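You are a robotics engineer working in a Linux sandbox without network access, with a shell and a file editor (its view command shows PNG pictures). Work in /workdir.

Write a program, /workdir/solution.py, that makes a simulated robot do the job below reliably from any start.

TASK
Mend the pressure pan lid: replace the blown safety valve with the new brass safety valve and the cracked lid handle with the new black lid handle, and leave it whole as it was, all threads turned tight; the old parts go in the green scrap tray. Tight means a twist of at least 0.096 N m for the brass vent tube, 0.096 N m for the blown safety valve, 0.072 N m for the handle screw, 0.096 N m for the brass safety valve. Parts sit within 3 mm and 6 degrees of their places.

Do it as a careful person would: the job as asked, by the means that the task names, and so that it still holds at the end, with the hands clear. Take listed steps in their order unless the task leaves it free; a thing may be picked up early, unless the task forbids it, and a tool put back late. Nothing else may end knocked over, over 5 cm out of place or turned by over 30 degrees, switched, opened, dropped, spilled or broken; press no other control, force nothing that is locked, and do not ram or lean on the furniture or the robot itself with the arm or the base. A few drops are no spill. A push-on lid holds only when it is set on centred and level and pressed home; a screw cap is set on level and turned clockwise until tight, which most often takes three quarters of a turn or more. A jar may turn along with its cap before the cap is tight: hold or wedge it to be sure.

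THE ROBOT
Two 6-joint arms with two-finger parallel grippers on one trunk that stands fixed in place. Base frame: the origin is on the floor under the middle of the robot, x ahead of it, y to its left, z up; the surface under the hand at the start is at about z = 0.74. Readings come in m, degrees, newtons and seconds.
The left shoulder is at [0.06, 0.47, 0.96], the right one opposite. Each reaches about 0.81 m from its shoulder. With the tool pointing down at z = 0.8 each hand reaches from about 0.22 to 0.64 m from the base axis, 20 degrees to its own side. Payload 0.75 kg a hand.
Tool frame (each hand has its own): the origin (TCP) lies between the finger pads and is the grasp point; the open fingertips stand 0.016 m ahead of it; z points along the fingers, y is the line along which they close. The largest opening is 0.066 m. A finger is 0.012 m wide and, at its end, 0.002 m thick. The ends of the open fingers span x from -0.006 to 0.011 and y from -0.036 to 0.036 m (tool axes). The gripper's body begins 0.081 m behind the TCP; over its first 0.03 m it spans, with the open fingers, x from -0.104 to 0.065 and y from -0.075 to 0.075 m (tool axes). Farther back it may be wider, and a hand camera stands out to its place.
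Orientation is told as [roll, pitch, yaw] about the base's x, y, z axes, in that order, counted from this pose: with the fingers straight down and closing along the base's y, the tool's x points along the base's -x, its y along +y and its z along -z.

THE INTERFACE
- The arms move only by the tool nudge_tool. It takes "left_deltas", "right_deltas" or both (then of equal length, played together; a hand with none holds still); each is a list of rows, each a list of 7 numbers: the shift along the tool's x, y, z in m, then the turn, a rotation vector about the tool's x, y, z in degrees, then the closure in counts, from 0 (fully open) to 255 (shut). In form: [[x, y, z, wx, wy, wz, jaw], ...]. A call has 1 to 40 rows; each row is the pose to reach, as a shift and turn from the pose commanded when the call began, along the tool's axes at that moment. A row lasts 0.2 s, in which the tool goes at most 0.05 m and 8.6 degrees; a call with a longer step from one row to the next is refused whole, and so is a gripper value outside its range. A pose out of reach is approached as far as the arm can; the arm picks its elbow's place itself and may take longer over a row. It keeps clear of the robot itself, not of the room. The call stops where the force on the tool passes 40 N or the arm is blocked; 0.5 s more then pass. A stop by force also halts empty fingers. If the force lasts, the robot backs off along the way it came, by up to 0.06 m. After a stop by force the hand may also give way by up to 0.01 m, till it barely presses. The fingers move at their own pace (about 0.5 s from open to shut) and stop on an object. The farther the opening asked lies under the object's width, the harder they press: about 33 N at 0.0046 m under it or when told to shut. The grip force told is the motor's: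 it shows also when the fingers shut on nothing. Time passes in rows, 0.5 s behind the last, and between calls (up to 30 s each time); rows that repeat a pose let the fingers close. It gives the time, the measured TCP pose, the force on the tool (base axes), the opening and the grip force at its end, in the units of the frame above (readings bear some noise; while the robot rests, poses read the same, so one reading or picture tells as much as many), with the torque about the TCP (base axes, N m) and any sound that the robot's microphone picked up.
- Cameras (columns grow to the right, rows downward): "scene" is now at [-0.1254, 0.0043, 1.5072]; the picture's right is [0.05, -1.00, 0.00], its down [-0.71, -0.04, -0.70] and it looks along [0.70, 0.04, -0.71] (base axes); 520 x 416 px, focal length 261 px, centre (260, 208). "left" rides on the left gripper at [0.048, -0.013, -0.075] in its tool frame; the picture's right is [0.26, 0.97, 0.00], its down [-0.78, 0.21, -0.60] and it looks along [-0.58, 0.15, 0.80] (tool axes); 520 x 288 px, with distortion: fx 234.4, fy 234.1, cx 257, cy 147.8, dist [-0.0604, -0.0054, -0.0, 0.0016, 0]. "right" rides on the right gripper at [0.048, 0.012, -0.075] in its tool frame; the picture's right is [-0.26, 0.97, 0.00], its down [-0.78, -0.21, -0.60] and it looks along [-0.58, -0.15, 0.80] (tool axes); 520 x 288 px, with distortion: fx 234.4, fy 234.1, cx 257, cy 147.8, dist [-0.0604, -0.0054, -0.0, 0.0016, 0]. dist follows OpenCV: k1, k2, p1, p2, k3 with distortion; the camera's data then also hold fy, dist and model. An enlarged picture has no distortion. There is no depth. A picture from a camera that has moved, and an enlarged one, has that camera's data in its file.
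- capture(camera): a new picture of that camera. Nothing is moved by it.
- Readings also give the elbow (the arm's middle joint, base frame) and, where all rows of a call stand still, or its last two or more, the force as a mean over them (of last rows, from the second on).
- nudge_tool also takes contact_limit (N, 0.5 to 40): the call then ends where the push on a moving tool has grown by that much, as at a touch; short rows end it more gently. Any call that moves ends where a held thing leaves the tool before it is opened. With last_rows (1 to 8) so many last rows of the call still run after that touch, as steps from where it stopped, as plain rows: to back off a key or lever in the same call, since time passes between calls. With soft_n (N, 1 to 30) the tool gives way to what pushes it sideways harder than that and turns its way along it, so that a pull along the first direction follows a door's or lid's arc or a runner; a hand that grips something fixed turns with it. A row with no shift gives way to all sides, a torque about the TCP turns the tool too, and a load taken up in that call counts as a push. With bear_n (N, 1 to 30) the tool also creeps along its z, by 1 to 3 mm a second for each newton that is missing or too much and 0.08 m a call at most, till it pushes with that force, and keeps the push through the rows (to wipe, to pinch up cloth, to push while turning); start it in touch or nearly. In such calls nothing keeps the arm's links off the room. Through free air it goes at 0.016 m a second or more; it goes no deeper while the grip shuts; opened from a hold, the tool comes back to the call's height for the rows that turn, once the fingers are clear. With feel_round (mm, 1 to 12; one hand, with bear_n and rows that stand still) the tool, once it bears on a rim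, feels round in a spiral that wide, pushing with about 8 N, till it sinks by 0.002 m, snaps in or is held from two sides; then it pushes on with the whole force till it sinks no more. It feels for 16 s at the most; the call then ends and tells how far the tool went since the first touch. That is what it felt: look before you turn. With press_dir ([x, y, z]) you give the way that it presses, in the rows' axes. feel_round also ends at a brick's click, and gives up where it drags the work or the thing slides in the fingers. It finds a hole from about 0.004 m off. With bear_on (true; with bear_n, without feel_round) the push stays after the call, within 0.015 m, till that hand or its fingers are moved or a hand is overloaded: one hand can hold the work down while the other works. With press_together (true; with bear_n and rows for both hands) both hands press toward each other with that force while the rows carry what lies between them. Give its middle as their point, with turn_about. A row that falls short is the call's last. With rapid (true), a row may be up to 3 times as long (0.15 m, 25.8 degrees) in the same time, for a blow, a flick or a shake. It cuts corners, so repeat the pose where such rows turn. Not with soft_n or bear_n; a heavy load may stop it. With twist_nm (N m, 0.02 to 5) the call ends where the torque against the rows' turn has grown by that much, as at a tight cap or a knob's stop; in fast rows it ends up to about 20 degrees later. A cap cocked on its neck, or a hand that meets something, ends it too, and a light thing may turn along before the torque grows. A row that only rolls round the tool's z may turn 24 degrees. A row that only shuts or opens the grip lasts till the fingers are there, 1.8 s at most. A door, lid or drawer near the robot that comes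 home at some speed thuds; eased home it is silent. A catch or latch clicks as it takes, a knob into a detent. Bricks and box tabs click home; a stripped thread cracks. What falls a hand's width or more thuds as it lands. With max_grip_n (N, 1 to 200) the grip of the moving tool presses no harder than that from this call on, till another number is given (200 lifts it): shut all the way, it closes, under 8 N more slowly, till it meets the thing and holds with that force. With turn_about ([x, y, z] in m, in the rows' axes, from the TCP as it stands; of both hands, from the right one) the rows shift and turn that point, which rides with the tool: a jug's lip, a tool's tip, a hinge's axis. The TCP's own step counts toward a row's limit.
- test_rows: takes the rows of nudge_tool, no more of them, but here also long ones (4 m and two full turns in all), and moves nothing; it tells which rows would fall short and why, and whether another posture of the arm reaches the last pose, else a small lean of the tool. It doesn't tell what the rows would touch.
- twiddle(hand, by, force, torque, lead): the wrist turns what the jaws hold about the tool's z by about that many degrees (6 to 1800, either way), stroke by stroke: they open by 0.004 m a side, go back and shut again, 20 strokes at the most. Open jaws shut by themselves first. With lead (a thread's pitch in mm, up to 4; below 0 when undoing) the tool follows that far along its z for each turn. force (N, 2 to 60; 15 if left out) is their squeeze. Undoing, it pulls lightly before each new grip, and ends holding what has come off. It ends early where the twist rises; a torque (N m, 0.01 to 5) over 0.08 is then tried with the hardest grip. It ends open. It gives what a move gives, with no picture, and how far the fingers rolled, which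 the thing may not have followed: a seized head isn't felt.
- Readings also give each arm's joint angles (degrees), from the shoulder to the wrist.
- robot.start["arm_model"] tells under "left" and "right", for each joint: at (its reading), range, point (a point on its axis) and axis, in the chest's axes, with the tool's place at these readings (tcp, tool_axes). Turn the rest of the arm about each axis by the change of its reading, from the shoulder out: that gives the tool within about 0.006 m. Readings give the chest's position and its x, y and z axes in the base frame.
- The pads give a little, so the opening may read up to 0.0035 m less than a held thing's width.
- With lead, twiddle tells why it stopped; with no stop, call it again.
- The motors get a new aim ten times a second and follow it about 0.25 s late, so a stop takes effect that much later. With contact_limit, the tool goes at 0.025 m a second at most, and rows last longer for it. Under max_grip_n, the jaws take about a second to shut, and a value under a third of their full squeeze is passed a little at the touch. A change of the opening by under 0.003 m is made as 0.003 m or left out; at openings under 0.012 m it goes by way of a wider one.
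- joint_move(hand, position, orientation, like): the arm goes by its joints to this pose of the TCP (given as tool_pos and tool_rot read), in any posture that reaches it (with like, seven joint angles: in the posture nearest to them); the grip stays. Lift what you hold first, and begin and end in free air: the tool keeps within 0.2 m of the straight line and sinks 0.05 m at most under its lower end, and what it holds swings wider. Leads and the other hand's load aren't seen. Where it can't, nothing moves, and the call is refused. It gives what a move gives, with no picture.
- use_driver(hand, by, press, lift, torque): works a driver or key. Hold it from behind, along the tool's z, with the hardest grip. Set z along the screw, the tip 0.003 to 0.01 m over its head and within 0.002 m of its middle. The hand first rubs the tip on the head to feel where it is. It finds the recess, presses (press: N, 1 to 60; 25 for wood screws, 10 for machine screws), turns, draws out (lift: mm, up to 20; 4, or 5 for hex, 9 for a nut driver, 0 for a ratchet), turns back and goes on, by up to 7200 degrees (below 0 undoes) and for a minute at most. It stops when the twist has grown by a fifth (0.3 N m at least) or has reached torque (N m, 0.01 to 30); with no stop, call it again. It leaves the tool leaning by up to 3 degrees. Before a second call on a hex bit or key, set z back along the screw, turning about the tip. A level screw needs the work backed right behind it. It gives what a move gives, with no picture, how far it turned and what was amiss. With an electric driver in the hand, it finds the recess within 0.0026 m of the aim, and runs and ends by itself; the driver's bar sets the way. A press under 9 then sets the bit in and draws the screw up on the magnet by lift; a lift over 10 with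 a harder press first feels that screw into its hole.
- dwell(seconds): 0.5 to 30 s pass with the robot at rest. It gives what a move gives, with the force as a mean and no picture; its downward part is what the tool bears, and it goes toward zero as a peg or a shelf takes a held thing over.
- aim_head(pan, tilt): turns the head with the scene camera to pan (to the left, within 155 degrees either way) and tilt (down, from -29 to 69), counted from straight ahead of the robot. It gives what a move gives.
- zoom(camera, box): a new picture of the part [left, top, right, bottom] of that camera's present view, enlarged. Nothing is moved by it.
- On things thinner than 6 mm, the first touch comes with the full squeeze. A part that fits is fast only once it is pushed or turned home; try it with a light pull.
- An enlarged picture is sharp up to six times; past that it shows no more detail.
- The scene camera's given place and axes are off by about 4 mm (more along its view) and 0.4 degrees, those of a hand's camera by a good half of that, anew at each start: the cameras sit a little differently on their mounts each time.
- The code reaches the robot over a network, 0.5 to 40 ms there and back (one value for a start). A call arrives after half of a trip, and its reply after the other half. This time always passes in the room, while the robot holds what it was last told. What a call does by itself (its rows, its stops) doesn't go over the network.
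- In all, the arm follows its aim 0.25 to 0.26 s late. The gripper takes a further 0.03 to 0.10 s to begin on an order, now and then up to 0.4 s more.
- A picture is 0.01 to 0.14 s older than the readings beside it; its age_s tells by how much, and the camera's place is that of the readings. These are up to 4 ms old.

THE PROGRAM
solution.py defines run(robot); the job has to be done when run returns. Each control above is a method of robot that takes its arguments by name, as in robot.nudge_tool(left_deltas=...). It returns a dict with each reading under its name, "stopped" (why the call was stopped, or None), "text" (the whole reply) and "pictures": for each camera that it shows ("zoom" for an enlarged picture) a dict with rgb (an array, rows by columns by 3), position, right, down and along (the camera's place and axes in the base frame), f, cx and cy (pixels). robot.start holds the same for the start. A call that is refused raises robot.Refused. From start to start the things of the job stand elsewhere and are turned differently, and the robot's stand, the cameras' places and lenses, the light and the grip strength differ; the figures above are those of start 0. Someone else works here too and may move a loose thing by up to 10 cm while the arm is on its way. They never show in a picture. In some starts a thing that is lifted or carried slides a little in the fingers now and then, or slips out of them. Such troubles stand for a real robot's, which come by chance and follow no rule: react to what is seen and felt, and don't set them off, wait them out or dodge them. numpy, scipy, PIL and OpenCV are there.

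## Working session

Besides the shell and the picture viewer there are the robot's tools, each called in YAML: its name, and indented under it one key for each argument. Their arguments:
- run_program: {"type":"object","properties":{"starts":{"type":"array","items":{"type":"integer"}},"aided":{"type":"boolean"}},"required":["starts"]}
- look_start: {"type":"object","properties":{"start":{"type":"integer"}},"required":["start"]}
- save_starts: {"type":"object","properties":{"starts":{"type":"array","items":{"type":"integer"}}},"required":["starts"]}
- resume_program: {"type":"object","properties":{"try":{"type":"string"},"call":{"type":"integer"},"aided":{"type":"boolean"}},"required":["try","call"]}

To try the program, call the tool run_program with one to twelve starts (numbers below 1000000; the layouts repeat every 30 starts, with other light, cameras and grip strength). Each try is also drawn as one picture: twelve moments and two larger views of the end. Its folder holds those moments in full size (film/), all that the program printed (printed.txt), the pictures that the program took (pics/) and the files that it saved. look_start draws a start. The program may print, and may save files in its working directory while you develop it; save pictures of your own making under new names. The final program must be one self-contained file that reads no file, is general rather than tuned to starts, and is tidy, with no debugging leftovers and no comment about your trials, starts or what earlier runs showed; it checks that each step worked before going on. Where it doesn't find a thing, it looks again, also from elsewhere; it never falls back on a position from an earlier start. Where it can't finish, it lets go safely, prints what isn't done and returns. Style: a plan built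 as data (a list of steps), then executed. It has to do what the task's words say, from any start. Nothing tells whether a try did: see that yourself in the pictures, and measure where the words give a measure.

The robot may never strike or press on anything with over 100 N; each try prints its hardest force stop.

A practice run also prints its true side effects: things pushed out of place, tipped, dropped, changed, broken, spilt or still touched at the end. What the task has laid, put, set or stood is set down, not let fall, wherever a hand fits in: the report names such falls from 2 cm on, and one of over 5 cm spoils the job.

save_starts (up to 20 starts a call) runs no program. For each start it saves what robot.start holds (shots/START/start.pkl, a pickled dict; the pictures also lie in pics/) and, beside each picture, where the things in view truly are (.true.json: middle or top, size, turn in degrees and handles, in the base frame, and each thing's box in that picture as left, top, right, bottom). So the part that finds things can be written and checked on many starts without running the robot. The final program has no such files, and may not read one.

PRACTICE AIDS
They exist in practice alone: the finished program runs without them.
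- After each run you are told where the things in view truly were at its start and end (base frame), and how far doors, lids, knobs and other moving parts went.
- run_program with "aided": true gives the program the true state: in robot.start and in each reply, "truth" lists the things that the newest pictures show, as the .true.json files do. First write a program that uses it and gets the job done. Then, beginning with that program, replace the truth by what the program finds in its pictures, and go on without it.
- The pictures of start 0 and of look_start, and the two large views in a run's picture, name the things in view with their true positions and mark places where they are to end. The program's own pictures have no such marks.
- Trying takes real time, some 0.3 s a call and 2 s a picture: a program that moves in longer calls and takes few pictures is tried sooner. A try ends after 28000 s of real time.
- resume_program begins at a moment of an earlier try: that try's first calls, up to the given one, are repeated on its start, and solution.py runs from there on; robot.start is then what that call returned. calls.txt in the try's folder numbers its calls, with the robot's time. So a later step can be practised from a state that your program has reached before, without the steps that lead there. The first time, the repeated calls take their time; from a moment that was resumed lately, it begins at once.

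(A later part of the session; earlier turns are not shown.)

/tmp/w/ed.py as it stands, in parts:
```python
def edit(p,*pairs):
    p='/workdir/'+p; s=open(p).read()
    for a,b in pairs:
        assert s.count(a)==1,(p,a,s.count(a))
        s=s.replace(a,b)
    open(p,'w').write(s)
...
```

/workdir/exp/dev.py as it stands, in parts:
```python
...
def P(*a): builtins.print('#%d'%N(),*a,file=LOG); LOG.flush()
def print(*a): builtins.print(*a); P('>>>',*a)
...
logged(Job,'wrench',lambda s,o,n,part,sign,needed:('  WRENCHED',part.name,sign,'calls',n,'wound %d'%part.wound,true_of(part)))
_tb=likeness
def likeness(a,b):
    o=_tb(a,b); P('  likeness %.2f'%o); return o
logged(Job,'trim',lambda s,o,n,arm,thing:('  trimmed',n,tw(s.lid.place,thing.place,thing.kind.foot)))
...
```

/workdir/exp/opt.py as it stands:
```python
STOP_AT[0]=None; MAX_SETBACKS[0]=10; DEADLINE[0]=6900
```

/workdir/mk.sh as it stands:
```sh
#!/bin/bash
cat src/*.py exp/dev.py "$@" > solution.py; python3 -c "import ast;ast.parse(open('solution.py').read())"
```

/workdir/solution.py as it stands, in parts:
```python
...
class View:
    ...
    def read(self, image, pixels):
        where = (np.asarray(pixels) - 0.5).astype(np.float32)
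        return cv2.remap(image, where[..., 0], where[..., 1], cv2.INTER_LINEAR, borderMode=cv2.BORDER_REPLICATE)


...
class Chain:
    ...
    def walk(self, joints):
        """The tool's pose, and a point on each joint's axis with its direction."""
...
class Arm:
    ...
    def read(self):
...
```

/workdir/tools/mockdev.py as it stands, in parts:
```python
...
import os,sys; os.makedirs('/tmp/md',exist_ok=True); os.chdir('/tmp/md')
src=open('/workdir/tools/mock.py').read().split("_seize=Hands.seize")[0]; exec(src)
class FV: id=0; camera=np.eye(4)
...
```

run_program:
  starts: [0,1,2,3,4,5,6,7,8,9,11,15]
  aided: true

```text
start 0: the program ran to its end; ended at 43 s after 40 calls; force stops 0; side effects: none; picture: runs/036_start0/film.png
truly, at the start (base frame, m): pressure pan lid middle [0.438, 0.129, 0.76], turned -87.0 degrees; black lid handle middle [0.442, 0.469, 0.773], turned -2.0 degrees; steel hand guard middle [0.442, 0.041, 0.801], turned -87.0 degrees; small whistle weight middle [0.437, 0.14, 0.802], turned -87.0 degrees; handle screw middle [0.441, 0.055, 0.785], turned -87.0 degrees; cracked lid handle middle [0.444, -0.003, 0.769], turned -87.0 degrees; scrap tray top [0.463, -0.25, 0.744], turned -79.0 degrees; green scrap tray middle [0.463, -0.25, 0.755], turned -79.0 degrees; cross screwdriver middle [0.437, 0.343, 0.759], turned -2.0 degrees; repair tray middle [0.44, 0.405, 0.76], turned -92.0 degrees
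truly, at the end (base frame, m): pressure pan lid middle [0.438, 0.129, 0.76], turned -87.0 degrees; black lid handle middle [0.442, 0.469, 0.773], turned -2.0 degrees; steel hand guard middle [0.442, 0.041, 0.801], turned -87.0 degrees; small whistle weight middle [0.437, 0.14, 0.802], turned -87.0 degrees; cracked lid handle middle [0.444, -0.003, 0.769], turned -87.0 degrees; scrap tray top [0.463, -0.25, 0.744], turned -79.0 degrees; repair tray middle [0.44, 0.405, 0.76], turned -92.0 degrees; cross screwdriver middle [0.437, 0.343, 0.759], turned -2.0 degrees
CRASH score + likeness(view, thing, seen.place)) / 2, point))
                                          ~~~~~~~~^^^^^^^^^^^^^^^^^^^^^^^^^
TypeError: likeness() takes 2 positional arguments but 3 were given

start 1: the program ran to its end; ended at 44 s after 41 calls; force stops 0; side effects: none; picture: runs/036_start1/film.png
truly, at the start (base frame, m): pressure pan lid middle [0.484, 0.082, 0.76], turned -119.0 degrees; black lid handle middle [0.471, 0.443, 0.773], turned 7.0 degrees; steel hand guard middle [0.441, 0.005, 0.801], turned -119.0 degrees; small whistle weight middle [0.489, 0.092, 0.802], turned -119.0 degrees; cracked lid handle middle [0.419, -0.034, 0.769], turned -119.0 degrees; scrap tray top [0.469, -0.243, 0.744], turned -87.0 degrees; green scrap tray middle [0.469, -0.243, 0.755], turned -87.0 degrees; cross screwdriver middle [0.486, 0.317, 0.759], turned 7.0 degrees
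truly, at the end (base frame, m): pressure pan lid middle [0.484, 0.082, 0.76], turned -119.0 degrees; black lid handle middle [0.471, 0.443, 0.773], turned 7.0 degrees; steel hand guard middle [0.441, 0.005, 0.801], turned -119.0 degrees; small whistle weight middle [0.489, 0.092, 0.802], turned -119.0 degrees; brass safety valve middle [0.53, 0.556, 0.749], turned 106.0 degrees; cracked lid handle middle [0.419, -0.034, 0.769], turned -119.0 degrees; scrap tray top [0.469, -0.243, 0.744], turned -87.0 degrees; repair tray middle [0.479, 0.379, 0.76], turned -83.0 degrees; cross screwdriver middle [0.486, 0.317, 0.759], turned 7.0 degrees
CRASH score + likeness(view, thing, seen.place)) / 2, point))
                                          ~~~~~~~~^^^^^^^^^^^^^^^^^^^^^^^^^
TypeError: likeness() takes 2 positional arguments but 3 were given

start 2: the program ran to its end; ended at 41 s after 40 calls; force stops 0; side effects: none; picture: runs/036_start2/film.png
truly, at the start (base frame, m): pressure pan lid middle [0.449, 0.103, 0.76], turned -117.0 degrees; black lid handle middle [0.456, 0.473, 0.773], turned -3.0 degrees; steel hand guard middle [0.408, 0.025, 0.801], turned -117.0 degrees; small whistle weight middle [0.454, 0.114, 0.802], turned -117.0 degrees; brass safety valve middle [0.266, 0.32, 0.749], turned 134.0 degrees; handle screw middle [0.415, 0.037, 0.785], turned -117.0 degrees; handle screw middle [0.404, 0.016, 0.785], turned -117.0 degrees; blown safety valve middle [0.433, 0.073, 0.779], turned -117.0 degrees; cracked lid handle middle [0.388, -0.014, 0.769], turned -117.0 degrees; scrap tray top [0.442, -0.237, 0.744], turned -82.0 degrees; cross screwdriver middle [0.45, 0.346, 0.759], turned -3.0 degrees; repair tray middle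 [0.453, 0.408, 0.76], turned -93.0 degrees; green scrap tray middle [0.442, -0.237, 0.755], turned -82.0 degrees
truly, at the end (base frame, m): pressure pan lid middle [0.449, 0.103, 0.76], turned -117.0 degrees; black lid handle middle [0.456, 0.473, 0.773], turned -3.0 degrees; steel hand guard middle [0.408, 0.025, 0.801], turned -117.0 degrees; small whistle weight middle [0.454, 0.114, 0.802], turned -117.0 degrees; brass safety valve middle [0.266, 0.32, 0.749], turned 134.0 degrees; cracked lid handle middle [0.388, -0.014, 0.769], turned -117.0 degrees; scrap tray top [0.442, -0.237, 0.744], turned -82.0 degrees; repair tray middle [0.453, 0.408, 0.76], turned -93.0 degrees; cross screwdriver middle [0.45, 0.346, 0.759], turned -3.0 degrees
CRASH score + likeness(view, thing, seen.place)) / 2, point))
                                          ~~~~~~~~^^^^^^^^^^^^^^^^^^^^^^^^^
TypeError: likeness() takes 2 positional arguments but 3 were given

start 3: the program ran to its end; ended at 42 s after 40 calls; force stops 0; side effects: none; picture: runs/036_start3/film.png
truly, at the start (base frame, m): pressure pan lid middle [0.43, 0.115, 0.76], turned -57.0 degrees; black lid handle middle [0.455, 0.471, 0.773], turned -4.0 degrees; steel hand guard middle [0.478, 0.04, 0.801], turned -57.0 degrees; small whistle weight middle [0.424, 0.125, 0.802], turned -57.0 degrees; brass safety valve middle [0.409, 0.578, 0.749], turned 77.0 degrees; handle screw middle [0.47, 0.052, 0.785], turned -57.0 degrees; cracked lid handle middle [0.501, 0.003, 0.769], turned -57.0 degrees; scrap tray top [0.433, -0.207, 0.744], turned -91.0 degrees; cross screwdriver middle [0.446, 0.344, 0.759], turned -4.0 degrees; repair tray middle [0.45, 0.406, 0.76], turned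 -94.0 degrees; green scrap tray middle [0.433, -0.207, 0.755], turned -91.0 degrees; pan lid leaflet middle [0.749, 0.076, 0.873], turned -86.0 degrees
truly, at the end (base frame, m): pressure pan lid middle [0.43, 0.115, 0.76], turned -57.0 degrees; black lid handle middle [0.455, 0.471, 0.773], turned -4.0 degrees; steel hand guard middle [0.478, 0.04, 0.801], turned -57.0 degrees; small whistle weight middle [0.424, 0.125, 0.802], turned -57.0 degrees; brass safety valve middle [0.409, 0.578, 0.749], turned 77.0 degrees; handle screw middle [0.47, 0.052, 0.785], turned -57.0 degrees; handle screw middle [0.483, 0.032, 0.785], turned -57.0 degrees; blown safety valve middle [0.449, 0.086, 0.779], turned -57.0 degrees; cracked lid handle middle [0.501, 0.003, 0.769], turned -57.0 degrees; scrap tray top [0.433, -0.207, 0.744], turned -91.0 degrees; repair tray middle [0.45, 0.406, 0.76], turned -94.0 degrees; cross screwdriver middle [0.446, 0.344, 0.759], turned -4.0 degrees
CRASH score + likeness(view, thing, seen.place)) / 2, point))
                                          ~~~~~~~~^^^^^^^^^^^^^^^^^^^^^^^^^
TypeError: likeness() takes 2 positional arguments but 3 were given

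start 4: the program ran to its end; ended at 43 s after 40 calls; force stops 0; side effects: none; picture: runs/036_start4/film.png
truly, at the start (base frame, m): pressure pan lid middle [0.443, 0.066, 0.76], turned -122.0 degrees; black lid handle middle [0.512, 0.435, 0.773], turned 2.0 degrees; steel hand guard middle [0.396, -0.009, 0.801], turned -122.0 degrees; small whistle weight middle [0.449, 0.076, 0.802], turned -122.0 degrees; brass safety valve middle [0.37, 0.379, 0.753], turned -92.0 degrees; handle screw middle [0.403, 0.003, 0.785], turned -122.0 degrees; handle screw middle [0.391, -0.017, 0.785], turned -122.0 degrees; cracked lid handle middle [0.373, -0.046, 0.769], turned -122.0 degrees; scrap tray top [0.53, -0.251, 0.744], turned -89.0 degrees; green scrap tray middle [0.53, -0.251, 0.755], turned -89.0 degrees; cross screwdriver middle [0.517, 0.308, 0.759], turned 2.0 degrees
truly, at the end (base frame, m): pressure pan lid middle [0.443, 0.066, 0.76], turned -122.0 degrees; black lid handle middle [0.512, 0.435, 0.773], turned 2.0 degrees; steel hand guard middle [0.396, -0.009, 0.801], turned -122.0 degrees; small whistle weight middle [0.449, 0.076, 0.802], turned -122.0 degrees; brass safety valve middle [0.37, 0.379, 0.753], turned -92.0 degrees; blown safety valve middle [0.424, 0.037, 0.779], turned -122.0 degrees; cracked lid handle middle [0.373, -0.046, 0.769], turned -122.0 degrees; scrap tray top [0.53, -0.251, 0.744], turned -89.0 degrees; repair tray middle [0.514, 0.37, 0.76], turned -88.0 degrees
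CRASH score + likeness(view, thing, seen.place)) / 2, point))
                                          ~~~~~~~~^^^^^^^^^^^^^^^^^^^^^^^^^
TypeError: likeness() takes 2 positional arguments but 3 were given

start 5: the program ran to its end; ended at 41 s after 40 calls; force stops 0; side effects: none; picture: runs/036_start5/film.png
truly, at the start (base frame, m): pressure pan lid middle [0.421, 0.212, 0.76], turned -87.0 degrees; black lid handle middle [0.46, 0.572, 0.773], turned -2.0 degrees; steel hand guard middle [0.425, 0.124, 0.801], turned -87.0 degrees; brass vent tube middle [0.42, 0.224, 0.787], turned -87.0 degrees; small whistle weight middle [0.42, 0.224, 0.802], turned -87.0 degrees; brass safety valve middle [0.311, 0.43, 0.753], turned -100.0 degrees; handle screw middle [0.424, 0.138, 0.785], turned -87.0 degrees; handle screw middle [0.425, 0.114, 0.785], turned -87.0 degrees; blown safety valve middle [0.422, 0.178, 0.779], turned -87.0 degrees; cracked lid handle middle [0.427, 0.08, 0.769], turned -87.0 degrees; scrap tray top [0.437, -0.151, 0.744], turned -87.0 degrees; green scrap tray middle [0.437, -0.151, 0.755], turned -87.0 degrees; cross screwdriver middle [0.456, 0.445, 0.759], turned -2.0 degrees; repair tray middle [0.458, 0.507, 0.76], turned -92.0 degrees
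truly, at the end (base frame, m): pressure pan lid middle [0.421, 0.212, 0.76], turned -87.0 degrees; black lid handle middle [0.46, 0.572, 0.773], turned -2.0 degrees; steel hand guard middle [0.425, 0.124, 0.801], turned -87.0 degrees; small whistle weight middle [0.42, 0.224, 0.802], turned -87.0 degrees; brass safety valve middle [0.311, 0.43, 0.753], turned -100.0 degrees; cracked lid handle middle [0.427, 0.08, 0.769], turned -87.0 degrees; scrap tray top [0.437, -0.151, 0.744], turned -87.0 degrees; repair tray middle [0.458, 0.507, 0.76], turned -92.0 degrees; cross screwdriver middle [0.456, 0.445, 0.759], turned -2.0 degrees
CRASH score + likeness(view, thing, seen.place)) / 2, point))
                                          ~~~~~~~~^^^^^^^^^^^^^^^^^^^^^^^^^
TypeError: likeness() takes 2 positional arguments but 3 were given

start 6: the program ran to its end; ended at 43 s after 41 calls; force stops 0; side effects: none; picture: runs/036_start6/film.png
truly, at the start (base frame, m): pressure pan lid middle [0.467, 0.08, 0.76], turned -109.0 degrees; black lid handle middle [0.429, 0.436, 0.773], turned 6.0 degrees; steel hand guard middle [0.438, -0.003, 0.801], turned -109.0 degrees; small whistle weight middle [0.471, 0.091, 0.802], turned -109.0 degrees; brass safety valve middle [0.304, 0.38, 0.753], turned 146.0 degrees; cracked lid handle middle [0.424, -0.045, 0.769], turned -109.0 degrees; scrap tray top [0.426, -0.296, 0.744], turned -94.0 degrees; cross screwdriver middle [0.443, 0.309, 0.759], turned 6.0 degrees; green scrap tray middle [0.426, -0.296, 0.755], turned -94.0 degrees
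truly, at the end (base frame, m): pressure pan lid middle [0.467, 0.08, 0.76], turned -109.0 degrees; black lid handle middle [0.429, 0.436, 0.773], turned 6.0 degrees; steel hand guard middle [0.438, -0.003, 0.801], turned -109.0 degrees; small whistle weight middle [0.471, 0.091, 0.802], turned -109.0 degrees; cracked lid handle middle [0.424, -0.045, 0.769], turned -109.0 degrees; scrap tray top [0.426, -0.296, 0.744], turned -94.0 degrees; repair tray middle [0.437, 0.371, 0.76], turned -84.0 degrees; cross screwdriver middle [0.443, 0.309, 0.759], turned 6.0 degrees; green scrap tray middle [0.426, -0.296, 0.755], turned -94.0 degrees
CRASH score + likeness(view, thing, seen.place)) / 2, point))
                                          ~~~~~~~~^^^^^^^^^^^^^^^^^^^^^^^^^
TypeError: likeness() takes 2 positional arguments but 3 were given

start 7: the program ran to its end; ended at 44 s after 40 calls; force stops 0; side effects: none; picture: runs/036_start7/film.png
truly, at the start (base frame, m): pressure pan lid middle [0.421, 0.051, 0.76], turned -119.0 degrees; black lid handle middle [0.399, 0.408, 0.773], turned 0.0 degrees; steel hand guard middle [0.378, -0.026, 0.801], turned -119.0 degrees; small whistle weight middle [0.426, 0.061, 0.802], turned -119.0 degrees; brass safety valve middle [0.404, 0.475, 0.749], turned -7.0 degrees; handle screw middle [0.385, -0.014, 0.785], turned -119.0 degrees; handle screw middle [0.373, -0.035, 0.785], turned -119.0 degrees; cracked lid handle middle [0.357, -0.065, 0.769], turned -119.0 degrees; scrap tray top [0.425, -0.293, 0.744], turned -90.0 degrees; green scrap tray middle [0.425, -0.293, 0.755], turned -90.0 degrees; cross screwdriver middle [0.399, 0.281, 0.759], turned 0.0 degrees; repair tray middle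 [0.399, 0.343, 0.76], turned -90.0 degrees
truly, at the end (base frame, m): pressure pan lid middle [0.421, 0.051, 0.76], turned -119.0 degrees; black lid handle middle [0.399, 0.408, 0.773], turned 0.0 degrees; steel hand guard middle [0.378, -0.026, 0.801], turned -119.0 degrees; brass vent tube middle [0.426, 0.061, 0.787], turned -119.0 degrees; small whistle weight middle [0.426, 0.061, 0.802], turned -119.0 degrees; brass safety valve middle [0.404, 0.475, 0.749], turned -7.0 degrees; cracked lid handle middle [0.357, -0.065, 0.769], turned -119.0 degrees; scrap tray top [0.425, -0.293, 0.744], turned -90.0 degrees; repair tray middle [0.399, 0.343, 0.76], turned -90.0 degrees; cross screwdriver middle [0.399, 0.281, 0.759], turned 0.0 degrees; green scrap tray middle [0.425, -0.293, 0.755], turned -90.0 degrees
CRASH score + likeness(view, thing, seen.place)) / 2, point))
                                          ~~~~~~~~^^^^^^^^^^^^^^^^^^^^^^^^^
TypeError: likeness() takes 2 positional arguments but 3 were given

start 8: the program ran to its end; ended at 40 s after 40 calls; force stops 0; side effects: none; picture: runs/036_start8/film.png
truly, at the start (base frame, m): pressure pan lid middle [0.406, 0.211, 0.76], turned -65.0 degrees; black lid handle middle [0.442, 0.571, 0.773], turned 6.0 degrees; steel hand guard middle [0.443, 0.131, 0.801], turned -65.0 degrees; brass vent tube middle [0.401, 0.222, 0.787], turned -65.0 degrees; small whistle weight middle [0.401, 0.222, 0.802], turned -65.0 degrees; brass safety valve middle [0.464, 0.425, 0.758], turned -126.0 degrees; handle screw middle [0.438, 0.144, 0.785], turned -65.0 degrees; handle screw middle [0.448, 0.122, 0.785], turned -65.0 degrees; blown safety valve middle [0.421, 0.18, 0.779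], turned -65.0 degrees; cracked lid handle middle [0.462, 0.091, 0.769], turned -65.0 degrees; scrap tray top [0.472, -0.132, 0.744], turned -90.0 degrees; green scrap tray middle [0.472, -0.132, 0.755], turned -90.0 degrees; cross screwdriver middle [0.454, 0.444, 0.759], turned 5.0 degrees; repair tray middle [0.449, 0.506, 0.76], turned -85.0 degrees
truly, at the end (base frame, m): pressure pan lid middle [0.406, 0.211, 0.76], turned -65.0 degrees; black lid handle middle [0.442, 0.571, 0.773], turned 6.0 degrees; steel hand guard middle [0.443, 0.131, 0.801], turned -65.0 degrees; small whistle weight middle [0.401, 0.222, 0.802], turned -65.0 degrees; cracked lid handle middle [0.462, 0.091, 0.769], turned -65.0 degrees; scrap tray top [0.472, -0.132, 0.744], turned -90.0 degrees; repair tray middle [0.449, 0.506, 0.76], turned -85.0 degrees; cross screwdriver middle [0.454, 0.444, 0.759], turned 5.0 degrees
CRASH score + likeness(view, thing, seen.place)) / 2, point))
                                          ~~~~~~~~^^^^^^^^^^^^^^^^^^^^^^^^^
TypeError: likeness() takes 2 positional arguments but 3 were given

start 9: the program ran to its end; ended at 40 s after 40 calls; force stops 0; side effects: none; picture: runs/036_start9/film.png
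truly, at the start (base frame, m): pressure pan lid middle [0.471, 0.181, 0.76], turned -70.0 degrees; black lid handle middle [0.499, 0.513, 0.773], turned -1.0 degrees; steel hand guard middle [0.502, 0.098, 0.801], turned -70.0 degrees; brass vent tube middle [0.467, 0.192, 0.787], turned -70.0 degrees; small whistle weight middle [0.467, 0.192, 0.802], turned -70.0 degrees; brass safety valve middle [0.447, 0.574, 0.749], turned 134.0 degrees; blown safety valve middle [0.483, 0.149, 0.779], turned -70.0 degrees; cracked lid handle middle [0.517, 0.057, 0.769], turned -70.0 degrees; scrap tray top [0.487, -0.151, 0.744], turned -90.0 degrees; green scrap tray middle [0.487, -0.151, 0.755], turned -90.0 degrees; cross screwdriver middle [0.498, 0.386, 0.759], turned -1.0 degrees; repair tray middle [0.499, 0.448, 0.76], turned -91.0 degrees
truly, at the end (base frame, m): pressure pan lid middle [0.471, 0.181, 0.76], turned -70.0 degrees; black lid handle middle [0.499, 0.513, 0.773], turned -1.0 degrees; steel hand guard middle [0.502, 0.098, 0.801], turned -70.0 degrees; brass vent tube middle [0.467, 0.192, 0.787], turned -70.0 degrees; small whistle weight middle [0.467, 0.192, 0.802], turned -70.0 degrees; brass safety valve middle [0.447, 0.574, 0.749], turned 134.0 degrees; handle screw middle [0.497, 0.111, 0.785], turned -70.0 degrees; handle screw middle [0.505, 0.089, 0.785], turned -70.0 degrees; blown safety valve middle [0.483, 0.149, 0.779], turned -70.0 degrees; cracked lid handle middle [0.517, 0.057, 0.769], turned -70.0 degrees; scrap tray top [0.487, -0.151, 0.744], turned -90.0 degrees; repair tray middle [0.499, 0.448, 0.76], turned -91.0 degrees; cross screwdriver middle [0.498, 0.386, 0.759], turned -1.0 degrees
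CRASH score + likeness(view, thing, seen.place)) / 2, point))
                                          ~~~~~~~~^^^^^^^^^^^^^^^^^^^^^^^^^
TypeError: likeness() takes 2 positional arguments but 3 were given

start 11: the program ran to its end; ended at 43 s after 40 calls; force stops 0; side effects: none; picture: runs/036_start11/film.png
truly, at the start (base frame, m): pressure pan lid middle [0.473, 0.154, 0.76], turned -97.0 degrees; black lid handle middle [0.539, 0.519, 0.773], turned 1.0 degrees; steel hand guard middle [0.463, 0.066, 0.801], turned -97.0 degrees; small whistle weight middle [0.475, 0.166, 0.802], turned -97.0 degrees; cracked lid handle middle [0.458, 0.023, 0.769], turned -97.0 degrees; scrap tray top [0.545, -0.19, 0.744], turned -90.0 degrees; green scrap tray middle [0.545, -0.19, 0.755], turned -90.0 degrees
truly, at the end (base frame, m): pressure pan lid middle [0.473, 0.154, 0.76], turned -97.0 degrees; black lid handle middle [0.539, 0.519, 0.773], turned 1.0 degrees; steel hand guard middle [0.463, 0.066, 0.801], turned -97.0 degrees; small whistle weight middle [0.475, 0.166, 0.802], turned -97.0 degrees; brass safety valve middle [0.572, 0.607, 0.749], turned 93.0 degrees; cracked lid handle middle [0.458, 0.023, 0.769], turned -97.0 degrees; scrap tray top [0.545, -0.19, 0.744], turned -90.0 degrees; repair tray middle [0.541, 0.454, 0.76], turned -89.0 degrees; cross screwdriver middle [0.542, 0.392, 0.759], turned 1.0 degrees
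CRASH score + likeness(view, thing, seen.place)) / 2, point))
                                          ~~~~~~~~^^^^^^^^^^^^^^^^^^^^^^^^^
TypeError: likeness() takes 2 positional arguments but 3 were given

start 15: the program ran to its end; ended at 41 s after 40 calls; force stops 0; side effects: none; picture: runs/036_start15/film.png
truly, at the start (base frame, m): pressure pan lid middle [0.492, 0.209, 0.76], turned -109.0 degrees; black lid handle middle [0.495, 0.565, 0.773], turned 0.0 degrees; steel hand guard middle [0.463, 0.125, 0.801], turned -109.0 degrees; small whistle weight middle [0.496, 0.219, 0.802], turned -109.0 degrees; brass safety valve middle [0.312, 0.443, 0.749], turned -148.0 degrees; handle screw middle [0.468, 0.138, 0.785], turned -109.0 degrees; handle screw middle [0.46, 0.116, 0.785], turned -109.0 degrees; blown safety valve middle [0.481, 0.176, 0.779], turned -109.0 degrees; cracked lid handle middle [0.448, 0.084, 0.769], turned -109.0 degrees; scrap tray top [0.504, -0.139, 0.744], turned -84.0 degrees; cross screwdriver middle [0.495, 0.438, 0.759], turned 0.0 degrees; green scrap tray middle [0.504, -0.139, 0.755], turned -84.0 degrees; repair tray middle [0.495, 0.5, 0.76], turned -90.0 degrees
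truly, at the end (base frame, m): pressure pan lid middle [0.492, 0.209, 0.76], turned -109.0 degrees; black lid handle middle [0.495, 0.565, 0.773], turned 0.0 degrees; steel hand guard middle [0.463, 0.125, 0.801], turned -109.0 degrees; brass vent tube middle [0.496, 0.219, 0.787], turned -109.0 degrees; small whistle weight middle [0.496, 0.219, 0.802], turned -109.0 degrees; brass safety valve middle [0.312, 0.443, 0.749], turned -148.0 degrees; handle screw middle [0.468, 0.138, 0.785], turned -109.0 degrees; handle screw middle [0.46, 0.116, 0.785], turned -109.0 degrees; blown safety valve middle [0.481, 0.176, 0.779], turned -109.0 degrees; cracked lid handle middle [0.448, 0.084, 0.769], turned -109.0 degrees; scrap tray top [0.504, -0.139, 0.744], turned -84.0 degrees; repair tray middle [0.495, 0.5, 0.76], turned -90.0 degrees; cross screwdriver middle [0.495, 0.438, 0.759], turned 0.0 degrees
CRASH score + likeness(view, thing, seen.place)) / 2, point))
                                          ~~~~~~~~^^^^^^^^^^^^^^^^^^^^^^^^^
TypeError: likeness() takes 2 positional arguments but 3 were given
```

```bash
cd /workdir && sed -i 's/likeness/sameness/g' src/80_job.py && python3 - <<'EOF'
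exec(open('/tmp/w/ed.py').read())
edit('exp/dev.py',("""_tb=likeness
def likeness(a,b):
    o=_tb(a,b); P('  likeness %.2f'%o); return o""","""_tb=sameness
def sameness(a,b):
    o=_tb(a,b); P('  sameness %.2f'%o); return o"""))
edit('tools/mock.py',("def likeness(a,b)","def sameness(a,b)"))
EOF
cat > tools/dups.py <<'EOF'
import ast,glob,collections,sys
def names(src):
    out=[]
    for n in ast.parse(src).body:
        if isinstance(n,(ast.FunctionDef,ast.ClassDef)): out.append(n.name)
        if isinstance(n,ast.Assign): out+=[x.id for t in n.targets for x in ast.walk(t) if isinstance(x,ast.Name) and isinstance(x.ctx,ast.Store)]
    return out
src=''.join(open(f).read() for f in sorted(glob.glob('/workdir/src/*.py')))
mine=names(src); print('dups',[k for k,v in collections.Counter(mine).items() if v>1],'overridden by dev',sorted(set(mine)&set(names(open('/workdir/solution.py').read()[len(src):]))))
meth=collections.Counter(m.name for n in ast.parse(src).body if isinstance(n,ast.ClassDef) and n.name in('Bench','Finder','Hands','Job') for m in n.body if isinstance(m,ast.FunctionDef)); print('dup methods',[k for k,v in meth.items() if v>1])
EOF
echo 'python3 tools/dups.py' >> mk.sh; ./mk.sh exp/watch.py exp/opt.py exp/tight.py
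```

```text
dups [] overridden by dev ['find_any', 'fit', 'run', 'sameness']
dup methods []
```

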